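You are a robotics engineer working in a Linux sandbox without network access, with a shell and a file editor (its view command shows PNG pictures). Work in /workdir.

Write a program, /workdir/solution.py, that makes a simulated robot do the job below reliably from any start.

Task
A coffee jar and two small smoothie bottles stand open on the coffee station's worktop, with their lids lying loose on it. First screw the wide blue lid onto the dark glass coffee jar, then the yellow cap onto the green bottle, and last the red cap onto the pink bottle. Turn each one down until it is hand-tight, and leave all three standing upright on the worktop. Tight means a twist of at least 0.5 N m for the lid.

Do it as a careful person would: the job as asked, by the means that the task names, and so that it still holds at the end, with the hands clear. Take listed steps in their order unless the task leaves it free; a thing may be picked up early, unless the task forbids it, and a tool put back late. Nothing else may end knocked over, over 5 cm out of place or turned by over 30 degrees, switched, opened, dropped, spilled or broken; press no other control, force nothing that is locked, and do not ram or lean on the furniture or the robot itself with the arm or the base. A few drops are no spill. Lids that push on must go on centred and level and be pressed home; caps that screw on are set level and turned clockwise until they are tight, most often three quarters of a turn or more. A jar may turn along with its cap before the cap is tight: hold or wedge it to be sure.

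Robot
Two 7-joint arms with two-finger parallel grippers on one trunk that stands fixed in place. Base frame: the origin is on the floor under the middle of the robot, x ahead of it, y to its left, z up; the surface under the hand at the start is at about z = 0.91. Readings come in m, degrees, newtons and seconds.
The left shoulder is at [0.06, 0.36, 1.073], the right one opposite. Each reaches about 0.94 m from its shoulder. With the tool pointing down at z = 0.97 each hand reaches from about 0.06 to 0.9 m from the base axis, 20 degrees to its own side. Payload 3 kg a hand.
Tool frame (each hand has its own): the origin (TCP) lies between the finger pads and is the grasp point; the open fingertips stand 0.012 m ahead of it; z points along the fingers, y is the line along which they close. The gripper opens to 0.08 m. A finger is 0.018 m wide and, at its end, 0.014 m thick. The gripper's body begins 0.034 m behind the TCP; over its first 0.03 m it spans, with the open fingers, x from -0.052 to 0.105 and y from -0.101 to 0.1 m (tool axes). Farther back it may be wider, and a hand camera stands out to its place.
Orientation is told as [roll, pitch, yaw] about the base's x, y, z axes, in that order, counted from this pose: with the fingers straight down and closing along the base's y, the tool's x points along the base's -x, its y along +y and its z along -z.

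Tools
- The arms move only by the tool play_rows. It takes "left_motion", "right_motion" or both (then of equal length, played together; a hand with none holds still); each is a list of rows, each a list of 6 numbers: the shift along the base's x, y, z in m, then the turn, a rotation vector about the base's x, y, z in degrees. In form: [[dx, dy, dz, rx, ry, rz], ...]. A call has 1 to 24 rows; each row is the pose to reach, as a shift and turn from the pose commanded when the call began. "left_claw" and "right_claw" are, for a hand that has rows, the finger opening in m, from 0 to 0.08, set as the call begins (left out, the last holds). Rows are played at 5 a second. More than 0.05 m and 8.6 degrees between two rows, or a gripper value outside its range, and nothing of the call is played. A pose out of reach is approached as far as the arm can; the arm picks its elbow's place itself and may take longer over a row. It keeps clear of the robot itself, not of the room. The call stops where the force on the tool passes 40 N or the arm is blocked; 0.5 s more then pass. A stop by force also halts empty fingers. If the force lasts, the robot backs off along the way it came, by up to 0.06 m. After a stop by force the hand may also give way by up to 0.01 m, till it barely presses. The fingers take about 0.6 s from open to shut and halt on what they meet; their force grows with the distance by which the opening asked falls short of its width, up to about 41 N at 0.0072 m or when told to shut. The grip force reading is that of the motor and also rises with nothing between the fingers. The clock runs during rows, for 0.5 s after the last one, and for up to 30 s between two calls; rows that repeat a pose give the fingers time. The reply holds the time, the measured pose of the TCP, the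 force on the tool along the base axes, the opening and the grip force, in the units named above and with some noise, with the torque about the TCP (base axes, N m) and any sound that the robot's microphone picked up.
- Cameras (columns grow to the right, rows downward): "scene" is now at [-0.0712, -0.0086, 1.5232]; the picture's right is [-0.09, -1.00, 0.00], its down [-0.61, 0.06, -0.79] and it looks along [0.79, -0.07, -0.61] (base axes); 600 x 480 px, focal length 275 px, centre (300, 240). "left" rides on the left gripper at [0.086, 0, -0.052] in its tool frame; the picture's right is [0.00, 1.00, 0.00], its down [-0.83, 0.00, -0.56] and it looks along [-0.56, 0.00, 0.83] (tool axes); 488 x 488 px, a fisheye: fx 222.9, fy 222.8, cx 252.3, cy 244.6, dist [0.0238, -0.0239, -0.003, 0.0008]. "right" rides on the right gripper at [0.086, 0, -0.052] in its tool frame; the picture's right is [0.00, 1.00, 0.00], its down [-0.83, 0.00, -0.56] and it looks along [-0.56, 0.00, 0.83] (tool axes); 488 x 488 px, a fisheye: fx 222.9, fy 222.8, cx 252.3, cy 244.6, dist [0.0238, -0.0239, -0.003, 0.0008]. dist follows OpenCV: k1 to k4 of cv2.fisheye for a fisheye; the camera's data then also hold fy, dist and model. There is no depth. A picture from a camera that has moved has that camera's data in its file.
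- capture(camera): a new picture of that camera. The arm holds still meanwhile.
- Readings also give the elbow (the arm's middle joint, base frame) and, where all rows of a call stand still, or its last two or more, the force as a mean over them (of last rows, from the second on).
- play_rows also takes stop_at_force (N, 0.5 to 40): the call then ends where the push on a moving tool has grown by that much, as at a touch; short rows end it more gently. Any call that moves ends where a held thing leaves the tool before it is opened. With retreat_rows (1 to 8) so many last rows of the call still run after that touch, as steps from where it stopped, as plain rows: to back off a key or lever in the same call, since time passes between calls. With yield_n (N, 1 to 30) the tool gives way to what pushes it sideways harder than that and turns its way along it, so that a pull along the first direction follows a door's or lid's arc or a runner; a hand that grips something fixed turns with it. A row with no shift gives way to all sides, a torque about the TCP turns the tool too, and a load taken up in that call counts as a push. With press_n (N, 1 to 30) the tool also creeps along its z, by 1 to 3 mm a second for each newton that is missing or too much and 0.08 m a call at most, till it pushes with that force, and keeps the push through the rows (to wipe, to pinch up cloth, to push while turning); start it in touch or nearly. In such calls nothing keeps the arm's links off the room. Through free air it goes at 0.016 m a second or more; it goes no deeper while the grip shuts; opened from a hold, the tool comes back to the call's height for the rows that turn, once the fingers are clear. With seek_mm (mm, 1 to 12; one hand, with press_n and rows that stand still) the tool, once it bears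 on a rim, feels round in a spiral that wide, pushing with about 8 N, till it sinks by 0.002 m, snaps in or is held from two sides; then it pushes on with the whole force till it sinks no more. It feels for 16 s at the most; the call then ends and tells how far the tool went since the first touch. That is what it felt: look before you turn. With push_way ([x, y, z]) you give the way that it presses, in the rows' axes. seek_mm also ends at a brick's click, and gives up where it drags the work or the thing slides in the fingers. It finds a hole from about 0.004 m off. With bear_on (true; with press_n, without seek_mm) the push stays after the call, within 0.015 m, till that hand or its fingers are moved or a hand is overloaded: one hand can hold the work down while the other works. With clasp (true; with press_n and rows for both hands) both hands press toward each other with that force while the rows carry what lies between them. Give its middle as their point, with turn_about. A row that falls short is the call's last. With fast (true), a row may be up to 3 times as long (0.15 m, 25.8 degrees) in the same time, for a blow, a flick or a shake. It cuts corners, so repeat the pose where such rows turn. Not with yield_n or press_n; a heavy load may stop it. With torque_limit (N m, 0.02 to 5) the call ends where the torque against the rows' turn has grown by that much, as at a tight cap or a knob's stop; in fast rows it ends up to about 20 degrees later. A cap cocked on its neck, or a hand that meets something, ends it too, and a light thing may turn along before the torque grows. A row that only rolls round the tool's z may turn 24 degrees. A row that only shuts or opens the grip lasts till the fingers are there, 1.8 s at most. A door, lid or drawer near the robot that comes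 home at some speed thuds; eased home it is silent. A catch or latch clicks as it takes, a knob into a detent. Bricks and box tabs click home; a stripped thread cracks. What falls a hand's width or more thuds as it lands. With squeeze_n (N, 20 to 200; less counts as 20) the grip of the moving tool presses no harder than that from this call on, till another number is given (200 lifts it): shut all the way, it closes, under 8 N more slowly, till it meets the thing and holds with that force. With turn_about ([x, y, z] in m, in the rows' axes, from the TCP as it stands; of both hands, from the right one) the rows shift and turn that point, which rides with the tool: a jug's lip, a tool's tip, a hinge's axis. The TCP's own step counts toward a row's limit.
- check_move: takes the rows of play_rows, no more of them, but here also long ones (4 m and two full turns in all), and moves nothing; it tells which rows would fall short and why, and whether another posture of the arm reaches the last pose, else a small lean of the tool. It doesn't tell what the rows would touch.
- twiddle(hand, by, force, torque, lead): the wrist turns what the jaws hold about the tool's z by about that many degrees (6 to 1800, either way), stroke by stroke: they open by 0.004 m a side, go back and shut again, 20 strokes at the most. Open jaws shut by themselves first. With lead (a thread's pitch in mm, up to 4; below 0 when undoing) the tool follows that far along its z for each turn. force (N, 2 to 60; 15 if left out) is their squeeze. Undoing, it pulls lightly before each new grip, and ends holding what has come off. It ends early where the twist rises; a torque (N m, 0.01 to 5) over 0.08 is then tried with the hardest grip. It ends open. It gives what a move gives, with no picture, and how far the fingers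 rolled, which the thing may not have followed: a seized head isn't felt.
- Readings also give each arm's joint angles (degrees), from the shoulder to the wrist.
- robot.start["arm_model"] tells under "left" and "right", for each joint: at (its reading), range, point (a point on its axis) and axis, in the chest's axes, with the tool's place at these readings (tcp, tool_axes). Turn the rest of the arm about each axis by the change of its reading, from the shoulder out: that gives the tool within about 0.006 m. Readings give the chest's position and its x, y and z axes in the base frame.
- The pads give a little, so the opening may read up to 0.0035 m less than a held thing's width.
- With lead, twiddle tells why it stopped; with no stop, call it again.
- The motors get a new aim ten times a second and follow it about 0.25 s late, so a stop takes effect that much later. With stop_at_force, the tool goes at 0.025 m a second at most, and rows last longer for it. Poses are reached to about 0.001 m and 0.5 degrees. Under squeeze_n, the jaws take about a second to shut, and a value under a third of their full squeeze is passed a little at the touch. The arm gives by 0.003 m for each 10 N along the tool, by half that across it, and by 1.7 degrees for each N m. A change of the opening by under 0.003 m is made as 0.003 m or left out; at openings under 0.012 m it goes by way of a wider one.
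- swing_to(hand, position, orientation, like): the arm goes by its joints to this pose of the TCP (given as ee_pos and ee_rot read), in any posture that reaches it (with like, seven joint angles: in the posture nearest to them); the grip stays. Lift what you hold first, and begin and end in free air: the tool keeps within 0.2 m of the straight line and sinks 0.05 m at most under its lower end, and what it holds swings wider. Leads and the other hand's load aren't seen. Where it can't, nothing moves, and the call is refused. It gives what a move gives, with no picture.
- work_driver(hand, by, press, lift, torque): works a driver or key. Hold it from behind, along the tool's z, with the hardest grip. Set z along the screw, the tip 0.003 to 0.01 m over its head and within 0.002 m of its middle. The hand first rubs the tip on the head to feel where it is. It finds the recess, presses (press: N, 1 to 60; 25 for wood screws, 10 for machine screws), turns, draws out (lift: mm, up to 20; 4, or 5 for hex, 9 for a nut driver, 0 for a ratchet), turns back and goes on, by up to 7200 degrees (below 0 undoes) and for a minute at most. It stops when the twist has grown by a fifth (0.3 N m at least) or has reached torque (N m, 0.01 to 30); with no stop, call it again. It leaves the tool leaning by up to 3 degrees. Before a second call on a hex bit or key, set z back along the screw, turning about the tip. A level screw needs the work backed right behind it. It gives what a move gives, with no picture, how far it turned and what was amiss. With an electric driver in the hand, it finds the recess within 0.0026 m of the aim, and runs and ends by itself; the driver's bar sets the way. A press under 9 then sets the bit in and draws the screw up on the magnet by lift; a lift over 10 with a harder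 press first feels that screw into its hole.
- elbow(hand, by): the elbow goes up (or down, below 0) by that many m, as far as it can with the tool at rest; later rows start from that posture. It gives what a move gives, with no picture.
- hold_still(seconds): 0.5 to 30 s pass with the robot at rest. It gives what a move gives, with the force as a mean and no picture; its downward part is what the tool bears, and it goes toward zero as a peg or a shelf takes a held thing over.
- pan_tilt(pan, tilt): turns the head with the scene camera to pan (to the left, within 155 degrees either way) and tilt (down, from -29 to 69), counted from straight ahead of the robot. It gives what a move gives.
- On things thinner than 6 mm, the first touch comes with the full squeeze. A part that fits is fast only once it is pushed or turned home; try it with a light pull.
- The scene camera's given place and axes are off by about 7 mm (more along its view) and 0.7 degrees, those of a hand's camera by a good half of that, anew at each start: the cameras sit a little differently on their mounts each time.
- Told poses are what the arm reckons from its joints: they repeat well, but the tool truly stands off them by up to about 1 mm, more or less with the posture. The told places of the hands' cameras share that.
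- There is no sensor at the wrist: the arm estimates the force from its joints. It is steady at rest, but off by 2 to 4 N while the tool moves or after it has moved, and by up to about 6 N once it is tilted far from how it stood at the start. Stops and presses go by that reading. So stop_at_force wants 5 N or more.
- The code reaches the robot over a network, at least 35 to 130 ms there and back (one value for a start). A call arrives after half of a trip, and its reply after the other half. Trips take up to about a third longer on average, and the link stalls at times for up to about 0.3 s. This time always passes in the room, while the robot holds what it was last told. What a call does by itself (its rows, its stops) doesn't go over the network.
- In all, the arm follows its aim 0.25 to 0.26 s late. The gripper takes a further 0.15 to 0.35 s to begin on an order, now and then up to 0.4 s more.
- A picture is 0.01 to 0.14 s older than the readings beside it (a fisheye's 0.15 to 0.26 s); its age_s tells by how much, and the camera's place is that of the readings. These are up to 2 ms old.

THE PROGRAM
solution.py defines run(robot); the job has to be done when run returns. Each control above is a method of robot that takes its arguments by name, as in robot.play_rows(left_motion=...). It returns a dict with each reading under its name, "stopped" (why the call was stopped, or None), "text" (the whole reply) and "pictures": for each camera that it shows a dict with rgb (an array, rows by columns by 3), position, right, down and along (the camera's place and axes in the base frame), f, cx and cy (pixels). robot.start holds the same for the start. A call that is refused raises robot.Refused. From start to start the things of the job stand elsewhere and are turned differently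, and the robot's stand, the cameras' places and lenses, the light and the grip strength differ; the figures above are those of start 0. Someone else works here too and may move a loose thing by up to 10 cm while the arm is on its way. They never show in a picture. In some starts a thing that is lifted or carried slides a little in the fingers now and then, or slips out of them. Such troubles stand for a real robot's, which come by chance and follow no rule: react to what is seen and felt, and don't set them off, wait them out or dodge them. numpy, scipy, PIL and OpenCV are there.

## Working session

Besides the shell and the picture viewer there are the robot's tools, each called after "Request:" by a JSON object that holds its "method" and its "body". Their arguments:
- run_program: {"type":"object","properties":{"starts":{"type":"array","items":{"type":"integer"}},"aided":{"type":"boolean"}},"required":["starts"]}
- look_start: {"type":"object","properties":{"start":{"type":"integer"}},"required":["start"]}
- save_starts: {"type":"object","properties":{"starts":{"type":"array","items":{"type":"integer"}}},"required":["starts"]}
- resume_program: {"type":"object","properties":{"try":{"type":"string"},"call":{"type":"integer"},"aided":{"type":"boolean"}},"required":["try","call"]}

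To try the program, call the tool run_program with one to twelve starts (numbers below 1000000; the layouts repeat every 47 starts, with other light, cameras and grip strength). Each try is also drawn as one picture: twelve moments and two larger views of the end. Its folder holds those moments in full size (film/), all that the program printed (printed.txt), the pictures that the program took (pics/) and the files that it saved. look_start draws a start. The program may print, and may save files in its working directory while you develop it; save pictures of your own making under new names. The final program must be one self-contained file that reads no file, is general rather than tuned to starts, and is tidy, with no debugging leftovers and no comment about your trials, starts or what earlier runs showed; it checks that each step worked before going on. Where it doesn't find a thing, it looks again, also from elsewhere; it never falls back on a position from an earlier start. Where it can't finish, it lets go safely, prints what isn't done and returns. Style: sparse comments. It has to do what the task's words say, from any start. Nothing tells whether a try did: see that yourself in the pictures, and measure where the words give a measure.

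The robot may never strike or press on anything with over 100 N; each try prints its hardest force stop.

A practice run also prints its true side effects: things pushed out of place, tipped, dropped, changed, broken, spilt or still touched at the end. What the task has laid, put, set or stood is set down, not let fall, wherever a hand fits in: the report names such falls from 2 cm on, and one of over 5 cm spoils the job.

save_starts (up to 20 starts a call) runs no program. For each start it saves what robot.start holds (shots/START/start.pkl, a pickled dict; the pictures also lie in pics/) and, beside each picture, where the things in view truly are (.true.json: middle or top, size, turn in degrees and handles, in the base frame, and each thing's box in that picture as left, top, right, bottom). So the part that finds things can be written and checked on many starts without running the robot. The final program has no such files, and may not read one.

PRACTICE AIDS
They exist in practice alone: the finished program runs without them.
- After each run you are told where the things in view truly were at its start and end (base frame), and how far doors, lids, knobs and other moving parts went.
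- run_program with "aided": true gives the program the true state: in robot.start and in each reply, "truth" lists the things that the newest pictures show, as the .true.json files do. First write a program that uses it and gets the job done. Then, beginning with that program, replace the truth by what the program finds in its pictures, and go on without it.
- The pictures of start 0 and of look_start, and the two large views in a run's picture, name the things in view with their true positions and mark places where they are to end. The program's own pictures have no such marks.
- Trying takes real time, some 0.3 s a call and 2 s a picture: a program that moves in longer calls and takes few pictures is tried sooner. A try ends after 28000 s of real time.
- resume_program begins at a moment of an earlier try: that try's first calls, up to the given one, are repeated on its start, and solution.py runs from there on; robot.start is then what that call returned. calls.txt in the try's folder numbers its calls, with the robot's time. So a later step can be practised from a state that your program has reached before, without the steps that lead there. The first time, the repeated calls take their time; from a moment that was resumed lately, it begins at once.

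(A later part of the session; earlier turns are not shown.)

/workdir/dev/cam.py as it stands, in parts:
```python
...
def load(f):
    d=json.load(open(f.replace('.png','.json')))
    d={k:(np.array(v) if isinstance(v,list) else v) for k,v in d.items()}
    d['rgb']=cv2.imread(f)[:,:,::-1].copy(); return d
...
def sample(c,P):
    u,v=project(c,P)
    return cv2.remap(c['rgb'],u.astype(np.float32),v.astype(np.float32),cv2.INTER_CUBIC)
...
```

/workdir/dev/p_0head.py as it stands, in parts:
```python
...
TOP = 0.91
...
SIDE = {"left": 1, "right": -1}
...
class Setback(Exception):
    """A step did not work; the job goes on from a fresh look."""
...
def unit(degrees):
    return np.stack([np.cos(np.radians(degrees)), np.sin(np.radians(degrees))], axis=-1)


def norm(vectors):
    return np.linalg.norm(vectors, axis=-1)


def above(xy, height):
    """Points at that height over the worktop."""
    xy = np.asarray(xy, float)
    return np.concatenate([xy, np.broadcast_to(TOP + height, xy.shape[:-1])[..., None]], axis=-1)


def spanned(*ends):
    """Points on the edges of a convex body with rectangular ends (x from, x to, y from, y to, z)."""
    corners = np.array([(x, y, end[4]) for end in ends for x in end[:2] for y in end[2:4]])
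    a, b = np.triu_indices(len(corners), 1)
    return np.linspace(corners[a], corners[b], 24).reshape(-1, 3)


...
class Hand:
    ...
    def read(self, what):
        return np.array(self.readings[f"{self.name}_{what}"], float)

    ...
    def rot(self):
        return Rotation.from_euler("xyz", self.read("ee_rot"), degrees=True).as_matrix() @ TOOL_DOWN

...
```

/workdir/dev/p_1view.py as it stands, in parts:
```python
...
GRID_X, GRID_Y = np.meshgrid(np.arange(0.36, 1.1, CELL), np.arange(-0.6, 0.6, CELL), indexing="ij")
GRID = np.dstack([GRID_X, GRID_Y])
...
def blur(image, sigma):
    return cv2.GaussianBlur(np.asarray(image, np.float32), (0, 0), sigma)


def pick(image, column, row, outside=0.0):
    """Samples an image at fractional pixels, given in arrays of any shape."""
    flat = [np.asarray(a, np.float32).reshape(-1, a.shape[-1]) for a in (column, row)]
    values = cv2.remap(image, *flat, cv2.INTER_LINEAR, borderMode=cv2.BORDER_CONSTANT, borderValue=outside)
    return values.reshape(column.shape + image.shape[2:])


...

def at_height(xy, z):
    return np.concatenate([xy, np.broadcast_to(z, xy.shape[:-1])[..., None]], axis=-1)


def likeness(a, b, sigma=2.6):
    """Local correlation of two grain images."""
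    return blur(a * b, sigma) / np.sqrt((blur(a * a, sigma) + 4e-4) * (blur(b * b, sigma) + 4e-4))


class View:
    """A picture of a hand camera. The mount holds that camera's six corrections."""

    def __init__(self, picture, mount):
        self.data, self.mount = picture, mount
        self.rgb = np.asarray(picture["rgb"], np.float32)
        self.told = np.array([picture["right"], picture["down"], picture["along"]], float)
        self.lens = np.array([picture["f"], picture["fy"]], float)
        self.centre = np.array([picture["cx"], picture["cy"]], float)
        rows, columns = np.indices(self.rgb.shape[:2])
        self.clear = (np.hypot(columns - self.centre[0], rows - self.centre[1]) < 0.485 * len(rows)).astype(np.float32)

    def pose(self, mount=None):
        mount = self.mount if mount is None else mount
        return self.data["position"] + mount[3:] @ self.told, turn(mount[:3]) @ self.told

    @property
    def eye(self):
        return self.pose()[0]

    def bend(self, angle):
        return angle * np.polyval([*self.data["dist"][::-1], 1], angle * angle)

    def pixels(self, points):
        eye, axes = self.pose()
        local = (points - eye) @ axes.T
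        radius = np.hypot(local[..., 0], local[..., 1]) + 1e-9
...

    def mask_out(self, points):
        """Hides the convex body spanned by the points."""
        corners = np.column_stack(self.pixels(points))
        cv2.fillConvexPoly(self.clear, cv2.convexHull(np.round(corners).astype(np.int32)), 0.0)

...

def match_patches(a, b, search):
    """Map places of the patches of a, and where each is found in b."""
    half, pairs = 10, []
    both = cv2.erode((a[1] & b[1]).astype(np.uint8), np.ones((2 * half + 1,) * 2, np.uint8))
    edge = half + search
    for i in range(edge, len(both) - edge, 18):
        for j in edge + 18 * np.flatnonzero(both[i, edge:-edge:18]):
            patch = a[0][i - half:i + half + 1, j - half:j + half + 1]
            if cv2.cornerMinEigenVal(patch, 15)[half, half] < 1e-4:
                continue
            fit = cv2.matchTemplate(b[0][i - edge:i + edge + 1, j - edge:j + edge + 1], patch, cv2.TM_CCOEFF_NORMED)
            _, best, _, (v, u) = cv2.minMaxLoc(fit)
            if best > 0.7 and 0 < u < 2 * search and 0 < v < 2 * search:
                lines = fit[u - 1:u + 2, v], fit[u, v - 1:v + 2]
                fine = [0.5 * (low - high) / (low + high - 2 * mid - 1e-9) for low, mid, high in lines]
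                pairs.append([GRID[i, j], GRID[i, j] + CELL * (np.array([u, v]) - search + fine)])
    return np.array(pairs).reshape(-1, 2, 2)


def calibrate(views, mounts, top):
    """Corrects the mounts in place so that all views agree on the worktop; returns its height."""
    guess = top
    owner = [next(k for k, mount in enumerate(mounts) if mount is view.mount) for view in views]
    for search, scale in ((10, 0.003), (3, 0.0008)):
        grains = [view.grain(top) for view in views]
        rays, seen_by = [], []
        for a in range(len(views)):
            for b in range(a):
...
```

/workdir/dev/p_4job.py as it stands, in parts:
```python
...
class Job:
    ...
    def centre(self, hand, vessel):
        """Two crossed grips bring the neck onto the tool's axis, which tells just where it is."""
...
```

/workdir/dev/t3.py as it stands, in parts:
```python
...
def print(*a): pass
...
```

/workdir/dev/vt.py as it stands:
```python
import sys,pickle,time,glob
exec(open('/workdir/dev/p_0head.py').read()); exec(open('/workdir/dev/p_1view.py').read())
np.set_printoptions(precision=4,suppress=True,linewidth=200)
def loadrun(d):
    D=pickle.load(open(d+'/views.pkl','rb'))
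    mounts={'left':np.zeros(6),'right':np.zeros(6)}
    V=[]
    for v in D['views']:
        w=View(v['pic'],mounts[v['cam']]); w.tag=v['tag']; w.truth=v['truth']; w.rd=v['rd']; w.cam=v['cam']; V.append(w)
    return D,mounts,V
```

```bash
cd /workdir; ls -la --time-style=full-iso runs/020_*/log.txt runs/021*/printed.txt runs/022*/printed.txt | cut -c24-; nproc; free -g | head -2; cat dev/t3.py; cat dev/lay.py; cat shots/3/pics/000_scene.json
```

```text
t  5921 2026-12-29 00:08:14.248433009 +0000 runs/020_start1/log.txt
t  4433 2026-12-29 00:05:48.384426036 +0000 runs/020_start25/log.txt
t  8848 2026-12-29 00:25:53.636483654 +0000 runs/020_start3/log.txt
t 10689 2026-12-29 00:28:46.440491915 +0000 runs/020_start30/log.txt
t   461 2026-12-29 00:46:24.912542517 +0000 runs/021_start1/printed.txt
t   766 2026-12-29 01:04:07.280593305 +0000 runs/022_start1/printed.txt
2
               total        used        free      shared  buff/cache   available
Mem:               3           0           3           0           0           3
import sys,pickle,time,json
for f in ('p_0head','p_1view','p_2plan','truthmap'): exec(open(f'/workdir/dev/{f}.py').read())
sys.path.insert(0,'/workdir/dev'); import os; os.chdir('/workdir')
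from lay import things as TT
_p=print
def print(*a): pass
class R: pass
def setup(s):
    T=TT(s); r=R(); r.start=pickle.load(open(f'shots/{s}/start.pkl','rb'))
    lid=[t for t in T if t['name']=='lid' and t['size'][0]>.05][0]['centre']
    edge=lid[0]-0.075; dy=lid[1]+0.22
    b=sorted([t['centre'] for t in T if t['name']=='smoothie bottle'],key=lambda c:c[1])
    th=[Thing(n,sh) for n,sh in (('jar',JAR),('lid',LID),('green',BOTTLE),('yellow',CAP),('pink',BOTTLE),('red',CAP))]
    for t,c in zip(th,([t for t in T if t['name']=='coffee jar'][0]['centre'],lid,b[0],(edge+.065,dy-.09),b[1],(edge+.065,dy+.1))): t.xy=np.array(c[:2])
    return [Hand(r,r.start,n) for n in SIDE],th,edge,dy
if __name__=='__main__':
  for s in eval(sys.argv[1]):
    H,th,edge,dy=setup(s); hull=true_hull(edge,dy); t0=time.time(); o=''
    live=list(th)
    try:
      for v,c in zip(th[::2],th[1::2]):
        for k in range(6):
            P=Planner(H,live,hull,edge); plan,first=P.next_step(v,c)
            if first is None: break
            o+=f' mv {first.thing.name}({first.path[-1][0]-edge:.2f},{first.path[-1][1]-dy:.2f})'; first.thing.xy=first.path[-1]
        v.xy=plan.carry.path[-1]; v.shape=FITS[v.shape].shut; live.remove(c)
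        o+=f' | {v.name}{plan.cost:.0f} {plan.carry.hand.name[0]}{np.degrees(np.arccos(-plan.carry.rot[2,2])):.0f}{plan.turner.name[0]}({v.xy[0]-edge:.3f},{v.xy[1]-dy:.2f})'
    except Setback as e: o+=' FAIL '+str(e)
    _p(s,o,'%.0fs'%(time.time()-t0),flush=True)
import json,pickle,glob
import numpy as np
def things(s):
    d={}
    for c in ['scene','left','right']:
        for t in json.load(open(f'shots/{s}/pics/000_{c}.true.json'))['things']:
            d[(t['name'],tuple(t['centre']))]=t
    return list(d.values())
if __name__=='__main__':
  for s in range(60):
    T=things(s)
    st=pickle.load(open(f'shots/{s}/start.pkl','rb'))
    o=f'{s:2d} '
    for n in ['coffee jar','smoothie bottle','lid']:
        for t in sorted([t for t in T if t['name']==n],key=lambda t:-t['size'][0]):
            o+=f"{n[0]}({t['centre'][0]:.3f},{t['centre'][1]:+.3f}|{t['size'][0]*1000:.0f}x{t['size'][2]*1000:.0f}) "
    print(o, t['foot_top_z'][0], st['left_ee_pos'],st['right_ee_pos'])
{"position": [-0.0709, -0.0111, 1.5247], "right": [-0.1184, -0.993, 0.0], "down": [-0.5905, 0.0704, -0.804], "along": [0.7983, -0.0952, -0.5947], "f": 269.3, "cx": 300.0, "cy": 240.0, "age_s": 0.028}
```

```bash
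cd /workdir
python - <<'E'
exec(open('/workdir/dev/vt.py').read())
D,m,V=loadrun('runs/010_start14')
print([ (v.tag,v.cam) for v in V])
ims=[(255*(v.rgb/255)**0.7).astype(np.uint8)[...,::-1] for v in V if v.tag in('survey',)]
ims=[cv2.resize(i,None,fx=0.8,fy=0.8,interpolation=cv2.INTER_AREA) for i in ims]
cv2.imwrite('dev/m.png',np.vstack([np.hstack(ims[:5]),np.hstack(ims[5:])]))
E
```

```text
[('start', 'left'), ('start', 'right'), ('survey', 'left'), ('survey', 'left'), ('survey', 'left'), ('survey', 'left'), ('survey', 'left'), ('survey', 'right'), ('survey', 'right'), ('survey', 'right'), ('survey', 'right'), ('survey', 'right'), ('far coffee jar', 'right'), ('near coffee jar', 'right'), ('far lid', 'right'), ('near lid', 'right'), ('far lid', 'right'), ('near lid', 'right'), ('far smoothie bottle', 'right'), ('near smoothie bottle', 'right'), ('far lid', 'left'), ('near lid', 'left'), ('far smoothie bottle', 'left'), ('near smoothie bottle', 'left')]
```

View /workdir/dev/m.png

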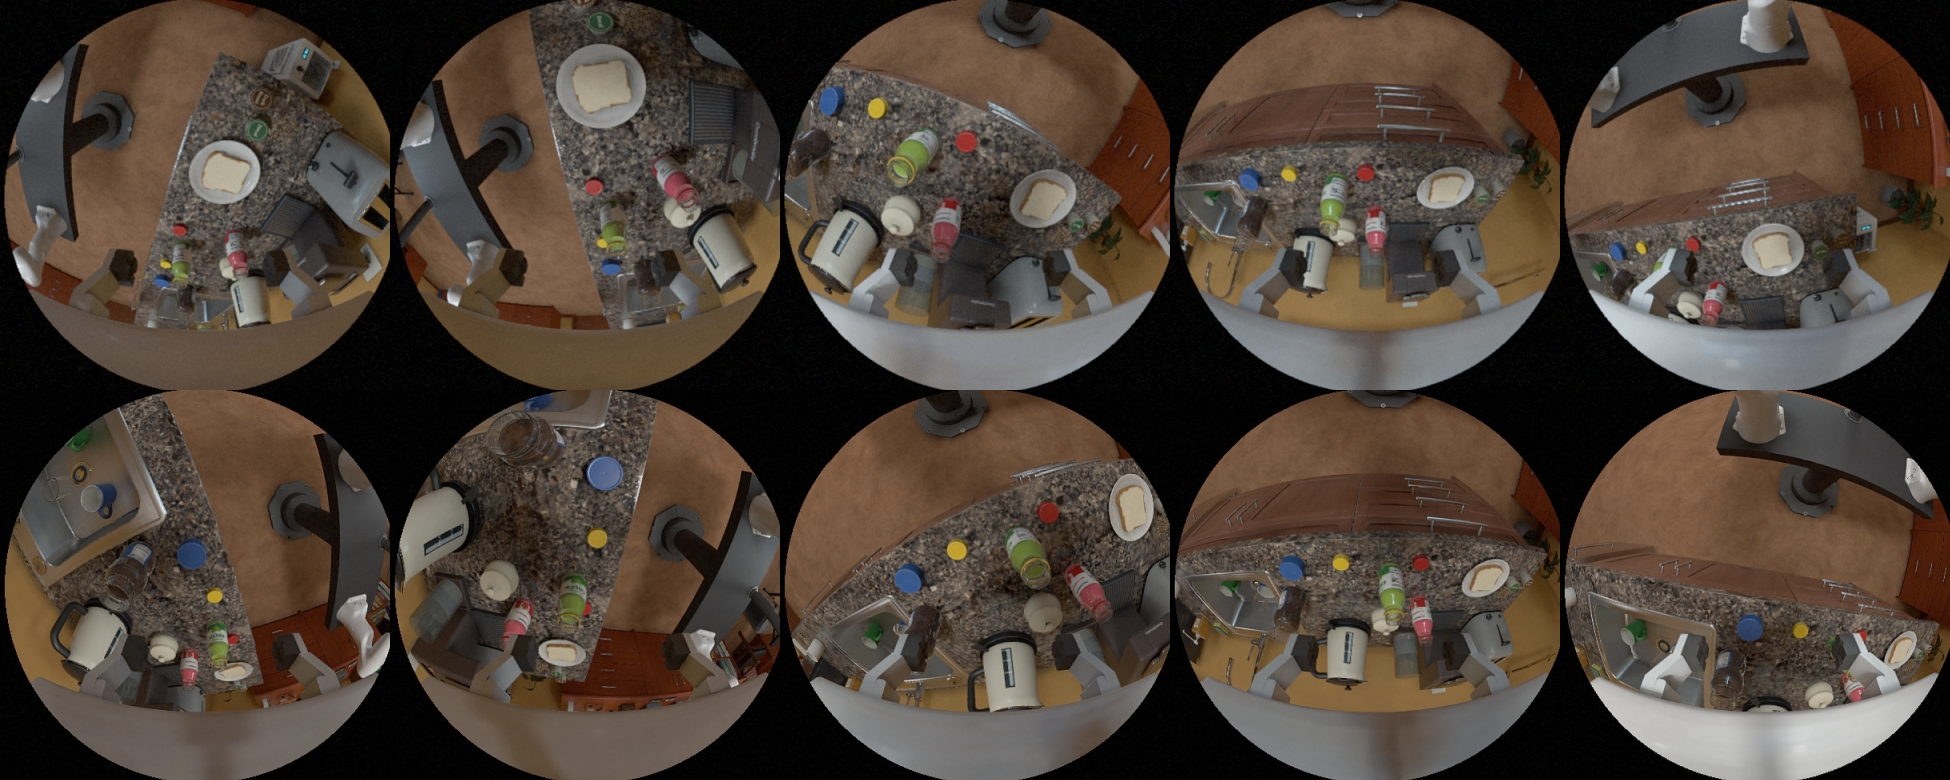

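```bash
cd /workdir; python - <<'E'
s=open('dev/p_1view.py').read()
s=s.replace('''def at_height(xy, z):
    return np.concatenate([xy, np.broadcast_to(z, xy.shape[:-1])[..., None]], axis=-1)


''','')
a=s.index('class View:'); b=s.index('    def pose(self')
s=s[:a]+'''class View:
    """A picture of a hand camera. The mount holds that camera's six corrections."""

    def __init__(self, picture, mount, hand):
        self.data, self.mount = picture, mount
        self.rgb = np.asarray(picture["rgb"], np.float32)
        self.told = np.array([picture["right"], picture["down"], picture["along"]], float)
        self.lens = np.array([picture["f"], picture["fy"]], float)
        self.centre = np.array([picture["cx"], picture["cy"]], float)
        rows, columns = np.indices(self.rgb.shape[:2])
        self.clear = (np.hypot(columns - self.centre[0], rows - self.centre[1]) < 0.485 * len(rows)).astype(np.float32)
        palm = np.column_stack(self.pixels(hand.pos + [[0.036, y, -0.034] for y in np.linspace(-0.3, 0.3, 99)] @ hand.rot.T))
        self.clear[rows > np.interp(columns, *palm.T)] = 0
        inner = hand.width / 2 - 0.003
        for side in (1, -1):
            finger = spanned((-0.013, 0.013, inner, inner + 0.022, 0.015), (-0.016, 0.02, inner, inner + 0.05, -0.034))
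            self.clear *= 1 - self.cover(hand.pos + finger * [1, side, 1] @ hand.rot.T)

'''+s[b:]
a=s.index('    def mask_out'); b=s.index('def match_patches')
s=s[:a]+'''    def cover(self, points):
        """The pixels of the convex body spanned by the points."""
        corners = np.round(np.column_stack(self.pixels(points.reshape(-1, 3)))).astype(np.int32)
        return cv2.fillConvexPoly(np.zeros(self.rgb.shape[:2], np.float32), cv2.convexHull(corners), 1.0)

    def grain(self):
        """The picture laid onto the worktop's plane: its fine texture, and where that counts."""
        points, height = above(GRID, 0), self.eye[2] - TOP
        columns, rows = self.pixels(points)
        grey = np.log(pick(blur(self.rgb.mean(axis=2), float(np.clip(0.16 / height, 0.5, 1.5))), columns, rows) + 8)
        valid = (pick(self.clear, columns, rows) > 0.99) & (norm(points - self.eye) ** 2 < 1.25 * height)
        fine, coarse = (blur(grey * valid, sigma) / (blur(valid, sigma) + 1e-6) for sigma in (0.9, 2.8))
        return np.clip(fine - coarse, -0.25, 0.25) * valid, valid


'''+s[b:]
a=s.index('def calibrate')
s=s[:a]+'''def calibrate(views, mounts):
    """Corrects the two mounts in place so that all views agree on the worktop."""
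    owners = [int(view.mount is mounts[1]) for view in views]
    for search, scale in ((10, 0.003), (3, 0.0008)):
        grains, rays, seen_by = [view.grain() for view in views], [], []
        for both in itertools.combinations(range(len(views)), 2):
            pairs = above(match_patches(grains[both[0]], grains[both[1]], search), 0)
            rays.append(np.stack([(pairs[:, k] - views[n].eye) @ views[n].pose()[1].T for k, n in enumerate(both)], axis=1))
            seen_by.append(np.tile(both, (len(pairs), 1)))
        rays, seen_by = np.concatenate(rays), np.concatenate(seen_by)
        if len(rays) < 100:
            raise Setback("the pictures show too little of the worktop")

        def misfit(x):
            poses = [view.pose(x.reshape(2, 6)[k]) for view, k in zip(views, owners)]
            eyes, axes = (np.array(part)[seen_by] for part in zip(*poses))
            ways = np.einsum("nki,nkij->nkj", rays, axes)
            hits = eyes[..., :2] + ways[..., :2] * ((TOP - eyes[..., 2]) / ways[..., 2])[..., None]
            return np.r_[(hits[:, 0] - hits[:, 1]).ravel() / scale, x / spread]

        spread = np.tile(np.repeat([1, 0.01], 3), 2)
        mounts[0][:], mounts[1][:] = least_squares(misfit, np.ravel(mounts), loss="cauchy", x_scale=spread, max_nfev=25).x.reshape(2, 6)
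    calibrate.res = misfit(np.ravel(mounts))[:-12] * scale #D
'''
open('dev/p_1view.py','w').write(s)
open('dev/vt.py','w').write('''import sys,pickle,time,glob
exec(open('/workdir/dev/p_0head.py').read()); exec(open('/workdir/dev/p_1view.py').read())
np.set_printoptions(precision=4,suppress=True,linewidth=200)
class FakeHand(Hand):
    def __init__(s,rd,name): s.readings,s.name,s.side=rd,name,SIDE[name]
def loadrun(d,cal=True):
    import os
    D=pickle.load(open(d+'/views.pkl','rb'))
    mounts={'left':np.zeros(6),'right':np.zeros(6)}
    V=[]
    for v in D['views']:
        w=View(v['pic'],mounts[v['cam']],FakeHand(v['rd'],v['cam'])); w.tag=v['tag']; w.truth=v['truth']; w.rd=v['rd']; w.cam=v['cam']; V.append(w)
    if cal:
        if os.path.exists(d+'/mounts.npy'): mounts['left'][:],mounts['right'][:]=np.load(d+'/mounts.npy')
        else:
            calibrate([v for v in V if v.tag in('start','survey')],list(mounts.values())); np.save(d+'/mounts.npy',list(mounts.values()))
    T={tuple(t['centre']):t for v in V for t in v.truth if t['name'] in('lid','coffee jar','smoothie bottle')}.values()
    by=lambda f: sorted([np.array(t['centre'][:2]) for t in T if f(t)],key=lambda c:c[1])
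    b=by(lambda t:t['name']=='smoothie bottle'); l=by(lambda t:t['name']=='lid')
    D['true']={'coffee jar':by(lambda t:t['name']=='coffee jar')[0],'blue lid':l[0],'green bottle':b[0],'yellow cap':l[1],'pink bottle':b[1],'red cap':l[2]}
    return D,mounts,V
RUNS=sorted(glob.glob('/workdir/runs/010_*'))
def show(ims,nc,out='/workdir/dev/m.png',sc=1):
    o=[]
    for i in ims:
        i=np.asarray(i,np.float32)
        if i.ndim==2: i=np.dstack([i]*3)*255
        o.append(cv2.copyMakeBorder(cv2.resize(np.clip(i,0,255).astype(np.uint8)[...,::-1].copy(),None,fx=sc,fy=sc,interpolation=cv2.INTER_AREA if sc<1 else cv2.INTER_CUBIC),1,1,1,1,0,value=(255,0,255)))
    while len(o)%nc: o.append(o[0]*0)
    cv2.imwrite(out,np.vstack([np.hstack(o[i:i+nc]) for i in range(0,len(o),nc)]))
gam=lambda rgb:255*(np.clip(rgb,0,255)/255)**0.7
top=lambda m:m[::-1,::-1]
''')
E
python - <<'E'
exec(open('/workdir/dev/vt.py').read())
for d in RUNS:
    t=time.time();D,m,V=loadrun(d)
    print(d[-7:],m['left'],m['right'],len(calibrate.res)//2,'%.2f'%(np.median(abs(calibrate.res))*1000),'%.1fs'%(time.time()-t))
D,m,V=loadrun('runs/010_start14')
S=[v for v in V if v.tag in('start','survey')]
G=[v.grain() for v in S]
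L=np.zeros((len(S),len(S))+GRID_X.shape,np.float32)
for a,b in itertools.combinations(range(len(S)),2): L[a,b]=L[b,a]=likeness(G[a][0],G[b][0])*(G[a][1]&G[b][1])
best=L.max(1)
ims=[top(best[k]>0.7)[50:330,50:550] for k in (3,4,5,8,9,10)]+[top(best.max(0))[50:330,50:550],top(np.sort(best,0)[-3])[50:330,50:550]]
v=S[9]; ims.append(gam(v.rgb*(0.5+0.5*v.clear[...,None]))[200:480,:].repeat(1,0))
ims[-1]=np.pad(ims[-1],((0,0),(0,12),(0,0)))
show(ims,3)
E
```

```text
_start1 [ 0.0802 -0.016   0.3573  0.0038  0.0011 -0.0084] [ 0.1849  0.2591  0.4284  0.0003 -0.0054 -0.0016] 3099 0.82 8.2s
start14 [ 0.0348 -0.781   0.4417 -0.0008 -0.0011 -0.0033] [-0.0233  0.2125  0.1715 -0.0044  0.0015 -0.0033] 3209 0.65 7.6s
start17 [ 0.2822  0.1062 -0.174   0.0045  0.0003 -0.0058] [ 0.2256 -0.138   0.0283  0.001   0.0045  0.0055] 3993 0.78 7.7s
_start2 [ 0.1401 -0.1525  0.0255 -0.0004 -0.0023  0.0055] [ 0.1997 -0.126   0.2203  0.0004 -0.0004 -0.001 ] 4213 0.71 7.5s
start28 [ 0.1432 -0.2448 -0.329  -0.0011  0.005   0.0013] [ 0.5043  0.2464  0.2557 -0.0003  0.0005  0.0007] 4235 0.88 7.4s
start29 [ 0.2274  0.1381 -0.1149  0.0015 -0.0008 -0.0033] [ 0.1116  0.0899 -0.1659  0.      0.0014 -0.0082] 3874 0.82 7.3s
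_start3 [-0.0866 -0.1482  0.4259  0.0012  0.0025 -0.001 ] [ 0.5831 -0.0242  0.508   0.0002 -0.0014 -0.009 ] 4030 0.63 7.9s
_start9 [ 0.204  -0.1513 -0.315  -0.0013 -0.0016  0.0022] [ 0.251   0.4956  0.2033  0.0032 -0.0006 -0.0021] 4527 0.57 9.0s
```

View /workdir/dev/m.png

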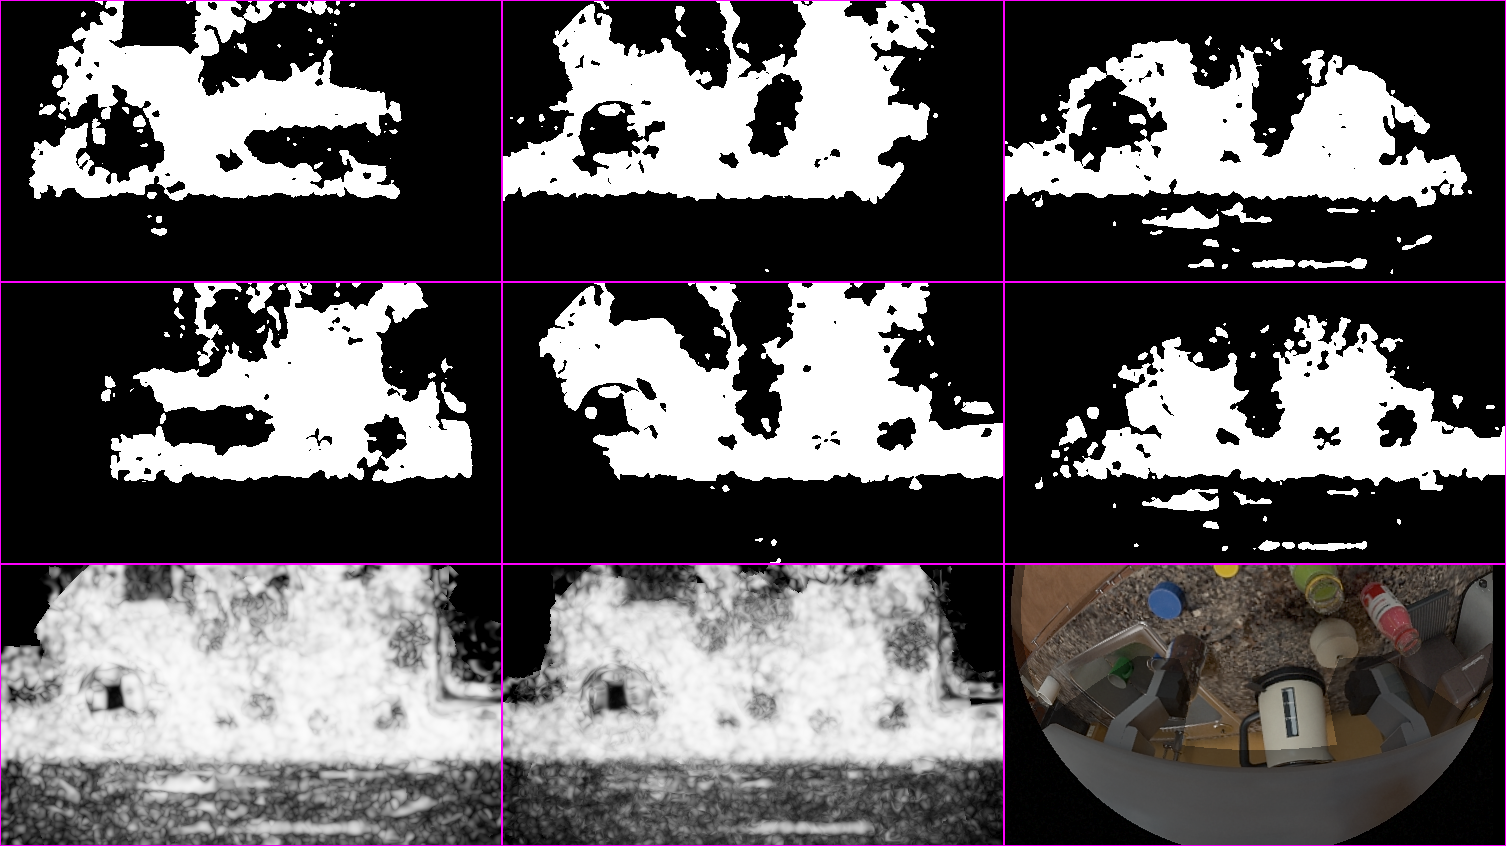

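```bash
cd /workdir; cat > dev/t4.py <<'E'
exec(open('/workdir/dev/vt.py').read())
def ground(S):
    G=[v.grain() for v in S]
    g=np.array([a for a,_ in G]); w=np.array([b for _,b in G],np.float32)
    W=w.copy()
    for _ in range(3):
        tot=(g*W).sum(0); n=W.sum(0)
        like=np.array([likeness(g[k],(tot-g[k]*W[k])/(n-W[k]+0.2),3.0) for k in range(len(S))])*w
        W=np.clip((like-0.3)/0.5,0.02,1)*w
    return like,tot/(n+0.2),n
if __name__=='__main__':
    D,m,V=loadrun('runs/010_start14')
    S=[v for v in V if v.tag in('start','survey')]
    like,ref,n=ground(S)
    c=lambda a:top(a)[50:330,50:550]
    ims=[c(like[k]) for k in (3,4,5,8,9,10)]+[c((like>0.6).sum(0)/6),c(0.5+3*ref)]
    ims.append(c(gam(S[9].sample(S[9].rgb,above(GRID,0)))))
    show(ims,3)
E
python dev/t4.py
```

```text
(no output)
```

View /workdir/dev/m.png

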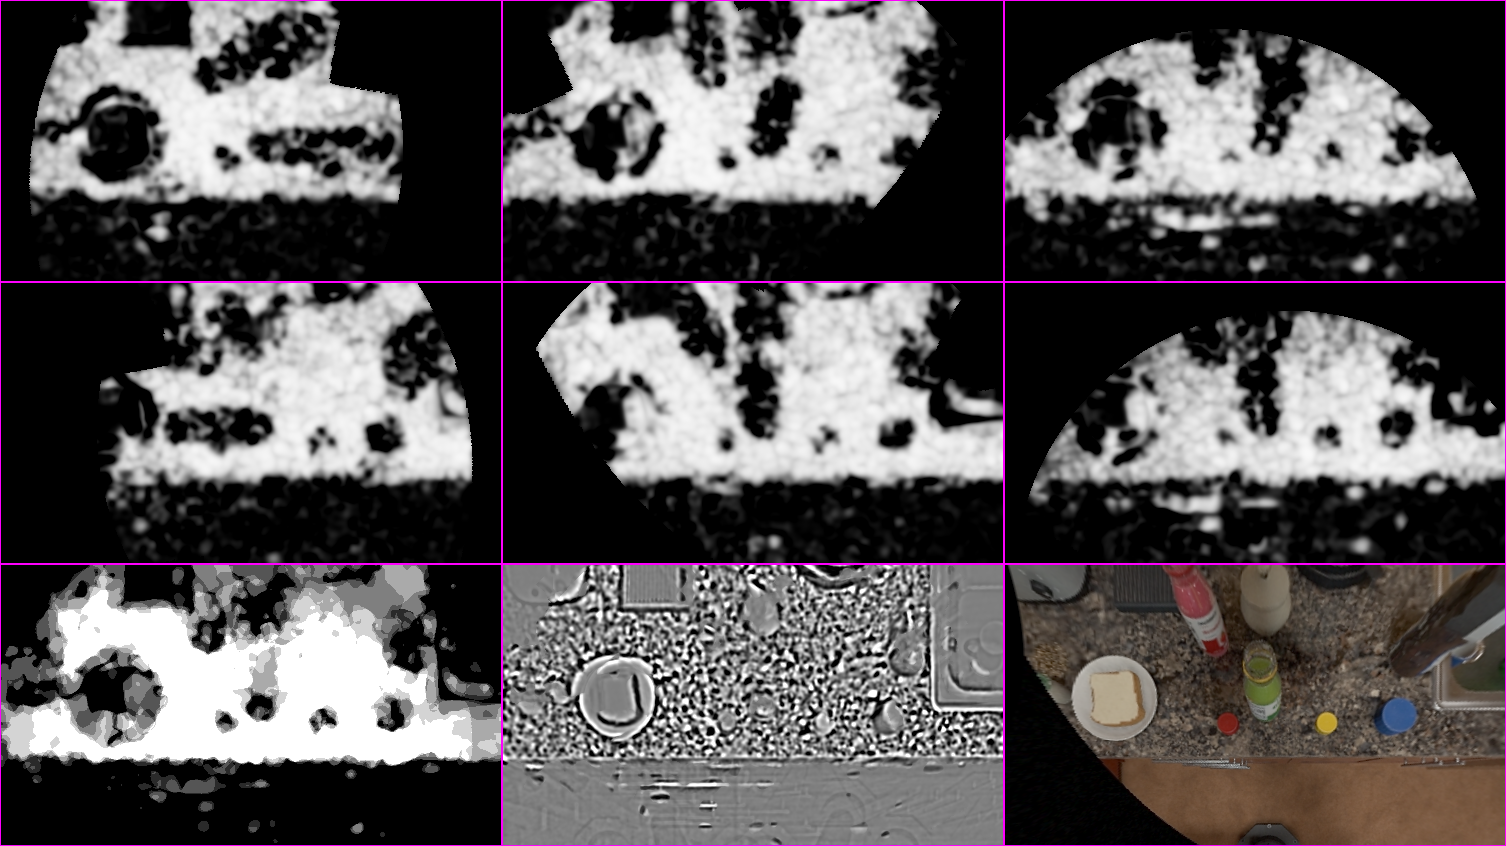

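```bash
cd /workdir; cat > dev/t5.py <<'E'
exec(open('/workdir/dev/vt.py').read())
import collections
C=collections.defaultdict(list)
for d in RUNS:
    D,m,V=loadrun(d); T=D['true']; e=T['blue lid']-[0.59,-0.22]
    for v in V:
        im=blur(v.rgb,1.0)
        def col(xy,z,r=0):
            w=v.eye[:2]-xy; w/=norm(w)
            p=above(xy+r*w,z)[None,None]
            if v.sample(v.clear,p)[0,0]<1 or norm(p-v.eye)>0.6: return None
            return v.sample(im,p)[0,0]
        gr=v.sample(v.rgb,above(GRID[90:140,200:380]+e,0)); ok=v.sample(v.clear,above(GRID[90:140,200:380]+e,0))>.99
        if ok.sum()<500: continue
        g=np.median(gr[ok],0); C['granite'].append((g,g))
        for n,xy,z,r in [('blue lid',T['blue lid'],.026,0),('yellow cap',T['yellow cap'],.015,0),('red cap',T['red cap'],.015,0),
            ('green',T['green bottle'],.095,.026),('pink',T['pink bottle'],.095,.026),('jar100',T['coffee jar'],.1,.04),('jar80',T['coffee jar'],.08,.039),('jar10',T['coffee jar'],.01,.036),('jar140',T['coffee jar'],.145,.03),
            ('yring',T['green bottle'],.131,.02),('rring',T['pink bottle'],.131,.02),
            ('floor',np.array([.45,0])+e,0,0),('bread',np.array([.625,.31])+e,.02,0),('sugar',np.array([.785,.025])+e,.05,.04),('sinkrim',np.array([.612,-.4])+e,0,0),('brewer',np.array([.86,.245])+e,.01,0)]:
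            c=col(xy,z,r)
            if c is not None: C[n].append((c,g))
for n,l in C.items():
    a=np.array(l); c,g=a[:,0],a[:,1]
    hsv=cv2.cvtColor(c[None].astype(np.float32),cv2.COLOR_RGB2HSV)[0]
    h=(hsv[:,0]+30)%360-30
    rel=np.log((c+4)/(g+4))
    P=lambda x:np.round(np.percentile(x,[5,25,50,75,95]),2)
    print('%-10s'%n,len(l),'H',P(h).astype(int),'S',P(hsv[:,1]),'L',P(rel.mean(1)),'r-g',P(rel[:,0]-rel[:,1]),'b-g',P(rel[:,2]-rel[:,1]))
print(np.percentile(np.array(C['granite'])[:,0],[5,50,95],axis=0))
E
python dev/t5.py
python - <<'E'
exec(open('/workdir/dev/vt.py').read())
ims=[]
for d in RUNS:
    D,m,V=loadrun(d)
    for tag in ('far coffee jar','near coffee jar'):
        v=[v for v in V if v.tag==tag][0]
        c,r=[int(x) for x in v.pixels(above(D['true']['coffee jar'],0.1))]
        im=gam(v.rgb); 
        ims.append(np.pad(im,((100,100),(100,100),(0,0)))[r+5:r+195,c+25:c+175])
show(ims,8,sc=1.5)
E
```

```text
granite    185 H [21 23 25 29 39] S [0.23 0.28 0.32 0.36 0.4 ] L [0. 0. 0. 0. 0.] r-g [0. 0. 0. 0. 0.] b-g [0. 0. 0. 0. 0.]
yellow cap 157 H [40 42 44 44 46] S [0.74 0.84 0.86 0.88 0.89] L [0.32 0.48 0.53 0.6  0.77] r-g [0.03 0.05 0.06 0.08 0.14] b-g [-1.58 -1.49 -1.42 -1.27 -0.96]
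red cap    156 H [ 0  2  2  3 35] S [0.58 0.78 0.85 0.87 0.91] L [-0.79 -0.24 -0.14  0.04  0.36] r-g [0.15 1.12 1.31 1.41 1.49] b-g [-0.3  -0.09 -0.04  0.03  0.13]
green      156 H [62 72 75 77 81] S [0.51 0.61 0.63 0.66 0.68] L [-0.14  0.13  0.26  0.39  0.57] r-g [-0.43 -0.39 -0.36 -0.31 -0.2 ] b-g [-0.88 -0.8  -0.75 -0.7  -0.45]
pink       148 H [-8 -5 -3 -2  1] S [0.47 0.6  0.62 0.64 0.68] L [-0.09  0.11  0.32  0.49  0.77] r-g [0.42 0.68 0.74 0.79 0.9 ] b-g [0.14 0.24 0.27 0.32 0.39]
yring      149 H [43 47 50 56 67] S [0.56 0.65 0.7  0.75 0.8 ] L [-0.2   0.01  0.13  0.32  0.54] r-g [-0.23 -0.13 -0.09 -0.04  0.04] b-g [-1.1  -0.95 -0.83 -0.7  -0.51]
rring      132 H [-3  0  0  1  3] S [0.48 0.58 0.64 0.68 0.73] L [-0.49 -0.24 -0.04  0.16  0.5 ] r-g [0.4  0.63 0.73 0.84 0.96] b-g [0.03 0.11 0.17 0.2  0.29]
floor      143 H [15 21 22 23 24] S [0.47 0.57 0.59 0.62 0.67] L [-0.55 -0.12  0.06  0.15  0.33] r-g [0.07 0.22 0.24 0.28 0.38] b-g [-0.32 -0.26 -0.23 -0.17  0.04]
bread      109 H [31 35 37 39 44] S [0.22 0.26 0.27 0.31 0.36] L [0.58 0.71 0.95 1.16 1.31] r-g [-0.14 -0.09 -0.07 -0.05 -0.02] b-g [-0.11 -0.07 -0.04  0.    0.07]
blue lid   142 H [219 219 220 220 223] S [0.5  0.67 0.69 0.71 0.74] L [-0.18  0.08  0.22  0.38  0.55] r-g [-0.78 -0.74 -0.7  -0.62 -0.37] b-g [0.56 0.73 0.77 0.8  0.89]
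jar100     157 H [ 6 14 17 20 25] S [0.21 0.31 0.42 0.48 0.58] L [-1.17 -0.9  -0.71 -0.54 -0.17] r-g [-0.06  0.03  0.11  0.17  0.23] b-g [-0.14 -0.05  0.03  0.1   0.17]
jar80      157 H [  8  18  26 221 242] S [0.04 0.18 0.35 0.49 0.6 ] L [-1.09 -0.76 -0.27  0.19  0.62] r-g [-0.35 -0.2  -0.04  0.15  0.21] b-g [-0.13 -0.02  0.11  0.3   0.55]
jar10      162 H [  0  18  24 222 276] S [0.07 0.22 0.37 0.48 0.64] L [-1.11 -0.9  -0.64 -0.16  0.44] r-g [-0.5  -0.21 -0.04  0.08  0.18] b-g [-0.29 -0.01  0.11  0.34  0.66]
jar140     136 H [18 20 22 24 27] S [0.22 0.36 0.43 0.49 0.54] L [-0.61 -0.43 -0.24 -0.02  0.24] r-g [-0.07  0.03  0.1   0.16  0.22] b-g [-0.17 -0.1  -0.05  0.    0.11]
sinkrim    101 H [12 20 23 27 41] S [0.04 0.08 0.12 0.17 0.32] L [0.19 0.32 0.7  0.91 1.16] r-g [-0.18 -0.15 -0.11 -0.07  0.02] b-g [-0.01  0.1   0.14  0.16  0.22]
sugar      155 H [23 39 43 48 56] S [0.13 0.18 0.21 0.24 0.55] L [0.01 0.49 0.82 0.93 1.18] r-g [-0.21 -0.15 -0.12 -0.08  0.14] b-g [-0.32 -0.03  0.01  0.05  0.15]
brewer     92 H [ -3   8  18  23 254] S [0.04 0.09 0.16 0.29 0.61] L [-1.28 -0.98 -0.52 -0.37 -0.05] r-g [-0.17 -0.12 -0.08  0.    0.64] b-g [-0.05  0.07  0.13  0.17  0.26]
[[41.4016 33.4998 27.1055]
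 [57.3457 47.7227 39.6479]
 [69.0906 56.6479 48.8922]]
```

View /workdir/dev/m.png

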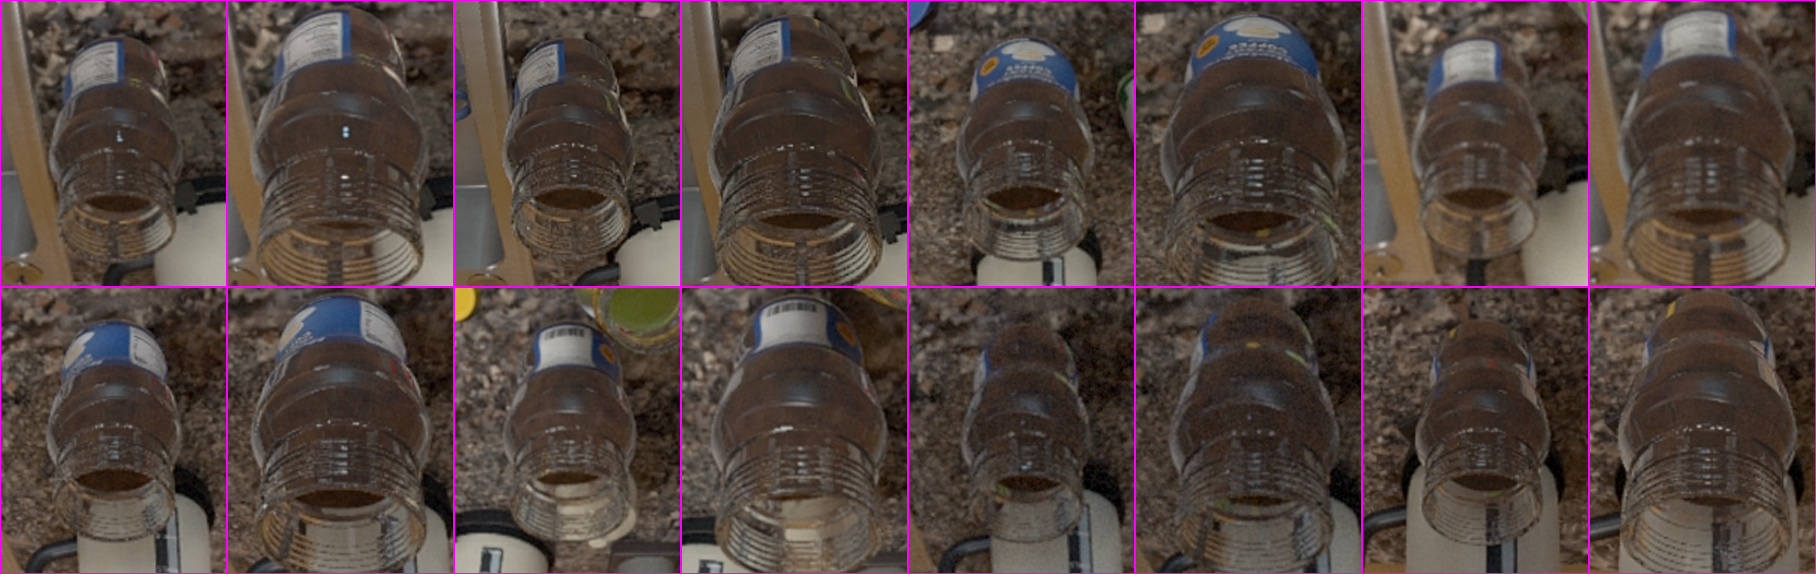

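```bash
cd /workdir; cat > dev/t6.py <<'E'
exec(open('/workdir/dev/vt.py').read())
PROF={'coffee jar':((0,.006,.062,.072,.085,.11,.131,.163),(.033,.0365,.0367,.0378,.040,.040,.030,.030)),
 'bottle':((0,.004,.085,.12,.126,.127,.134,.135,.148),(.025,.028,.028,.018,.017,.020,.020,.017,.017)),
 'blue lid':((0,.026),(.033,.033)),'cap':((0,.015),(.0205,.0205))}
prof=lambda n:PROF.get(n) or PROF[n.split()[1]]
def contour(view,profile,xy):
    z=np.linspace(0,profile[0][-1],60); r=np.interp(z,*profile)
    H=view.eye[2]-TOP; k=H/(H-z)
    cen=view.eye[:2]+(xy-view.eye[:2])*k[:,None]; rad=r*k
    ways=unit(np.arange(0,360,2.))
    P=cen[:,None]+rad[:,None,None]*ways
    keep=(rad-norm(P[:,:,None]-cen)).max(-1)<1e-5
    i,j=np.nonzero(keep)
    d=P[i,j]-cen[30]; o=np.argsort(np.arctan2(d[:,1],d[:,0])); i,j=i[o],j[o]
    pts=np.c_[r[i,None]*ways[j],TOP+z[i]]
    px=np.column_stack(view.pixels(pts+np.r_[xy,0]))
    s=np.r_[0,np.cumsum(np.minimum(norm(np.diff(px,axis=0)),3))]
    sel=np.searchsorted(s,np.arange(0,s[-1],1.0)); sel=sel[:len(sel)//SEG*SEG]
    return pts[sel],ways[j][sel]
SEG=10
def edgescore(view,profile,xy,shifts,POW=0.5,DP=1.0,others=None):
    pts,ways=contour(view,profile,xy)
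    P=pts+np.r_[xy,0]
    px=np.stack(view.pixels(P),-1)
    J=np.stack([(np.stack(view.pixels(P+1e-3*e),-1)-px)/1e-3 for e in np.eye(3)[:2]],-1)
    tang=np.einsum('nij,nj->ni',J,ways[:,::-1]*[1,-1]); nrm=tang[:,::-1]*[1,-1]/norm(tang)[:,None]
    q=px+np.einsum('nij,sj->sni',J,shifts)
    im=np.log(blur(view.rgb,0.7)+15)
    d=pick(im,*np.moveaxis(q+DP*nrm,-1,0))-pick(im,*np.moveaxis(q-DP*nrm,-1,0))
    clear=view.clear if others is None else view.clear*others
    ok=(pick(cv2.erode(clear,np.ones((9,9))),px[None,:,0],px[None,:,1])[0].reshape(-1,SEG).min(1)>.99)
    d=d.reshape(len(shifts),-1,SEG,3).mean(2)
    m=d.mean(-1); c=norm(d-m[...,None])
    e=np.hypot(m,CW*c)
    return (np.sqrt(e+0.05)*ok).sum(1)
CW=2
g=np.arange(-.006,.00601,.0004); SH=np.stack(np.meshgrid(g,g,indexing='ij'),-1).reshape(-1,2)
if __name__=='__main__':
  E={}
  for d in RUNS:
    D,m,V=loadrun(d)
    for n,xy in D['true'].items():
        S=[v for v in V if v.tag in('start','survey') and norm(v.eye-above(xy,0))<0.5]
        N=[v for v in V if v.tag.split()[0] in('far','near') and norm(np.array(v.rd[v.cam+'_ee_pos'][:2])-xy)<0.035]
        out=[]
        for W in (S,N[:1],N[1:2]):
            sc=sum(edgescore(v,prof(n),xy,SH) for v in W)
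            out+=list(SH[np.argmax(sc)]*1000)
        E.setdefault(n,[]).append(out)
  for n,l in E.items():
    print(n); print(np.array(l).T.round(1))
E
time python dev/t6.py
```

```text
coffee jar
[[ 0.4  4.4  0.4 -4.4 -1.2 -0.8  2.   0.8]
 [-2.8 -0.8  0.8 -1.6 -4.4 -0.8  1.6  3.6]
 [-0.4  4.8  1.2  2.4 -2.  -2.   4.4  0.4]
 [ 1.2 -2.4  2.  -1.6 -0.4  0.4  4.8  3.6]
 [ 1.2  2.8  3.2 -1.2 -2.8 -2.8  0.  -4.4]
 [-0.4 -2.   2.8  0.8 -0.4  1.2  2.4  1.2]]
blue lid
[[ 1.6  1.2  0.4 -0.4 -1.2 -1.6  0.4 -0.8]
 [-0.4 -0.8  0.8  0.4 -1.2  0.   0.8  1.2]
 [ 2.4  2.4  2.8  1.6 -2.8 -1.2 -0.4 -1.2]
 [-0.8  0.8  1.6  1.6 -0.8  0.4  1.2  1.6]
 [ 2.4  0.8  1.6 -0.4 -2.4 -1.2  0.4 -1.2]
 [-0.4 -0.8  1.2  0.8 -0.8  0.4  1.2  2. ]]
green bottle
[[ 0.8  0.4  0.8 -0.4 -0.4 -0.4 -0.8 -0.8]
 [-0.4  0.   0.   0.4 -1.2  0.8  1.2  1.6]
 [ 3.2  1.2 -2.  -1.6 -2.  -1.2  2.  -2.4]
 [ 1.2  0.   1.6  0.4 -0.4  0.8  3.2  2.4]
 [ 0.8  0.8  2.8  2.8 -2.  -1.2  0.8 -1.2]
 [ 1.2  0.8  0.4  2.8 -0.4  0.   2.4  2. ]]
yellow cap
[[ 1.2  0.8  0.  -0.4 -1.2 -0.8  0.  -0.8]
 [-0.8 -0.8  0.4 -0.4 -1.6  0.   1.2  1.2]
 [ 2.4  3.2  2.  -0.8 -2.4 -1.2 -0.4 -0.8]
 [-0.4 -0.8  1.6  0.  -1.2  0.   1.6  0.8]
 [ 0.8  2.8  1.6  0.4 -1.2 -0.4  1.6  0.4]
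 [-0.8  0.   2.   0.4 -1.2  0.4  1.6  2. ]]
pink bottle
[[ 0.   0.8 -1.2  0.  -0.8 -0.8 -0.8 -1.2]
 [ 0.   1.2  0.8 -0.4 -1.6  0.   1.2  1.6]
 [ 1.6 -0.8 -0.8  2.4 -0.8 -2.   3.6 -3.2]
 [-0.4  0.4  2.4 -0.4 -2.   0.8  0.8  2.4]
 [ 0.4 -2.  -0.4  2.  -0.4 -0.8  0.4 -2.8]
 [-0.4  0.   2.4  1.6 -1.6  2.4  3.2  2.4]]
red cap
[[ 1.2  0.8  0.4  0.8 -0.4 -0.4  0.  -0.8]
 [-0.4  0.   0.8 -0.4 -2.   0.   0.4  1.2]
 [ 2.   0.8  0.4  1.6 -0.8 -1.2 -0.8 -2. ]
 [-0.8 -0.8  2.4 -0.4 -2.   1.2  0.8  2. ]
 [ 0.   0.   0.   0.8  0.4 -0.4 -0.8 -1.2]
 [ 0.  -0.4  2.8 -1.2 -2.4 -0.4  0.   1.2]]
real	0m16.248s
user	0m14.938s
sys	0m1.702s
```

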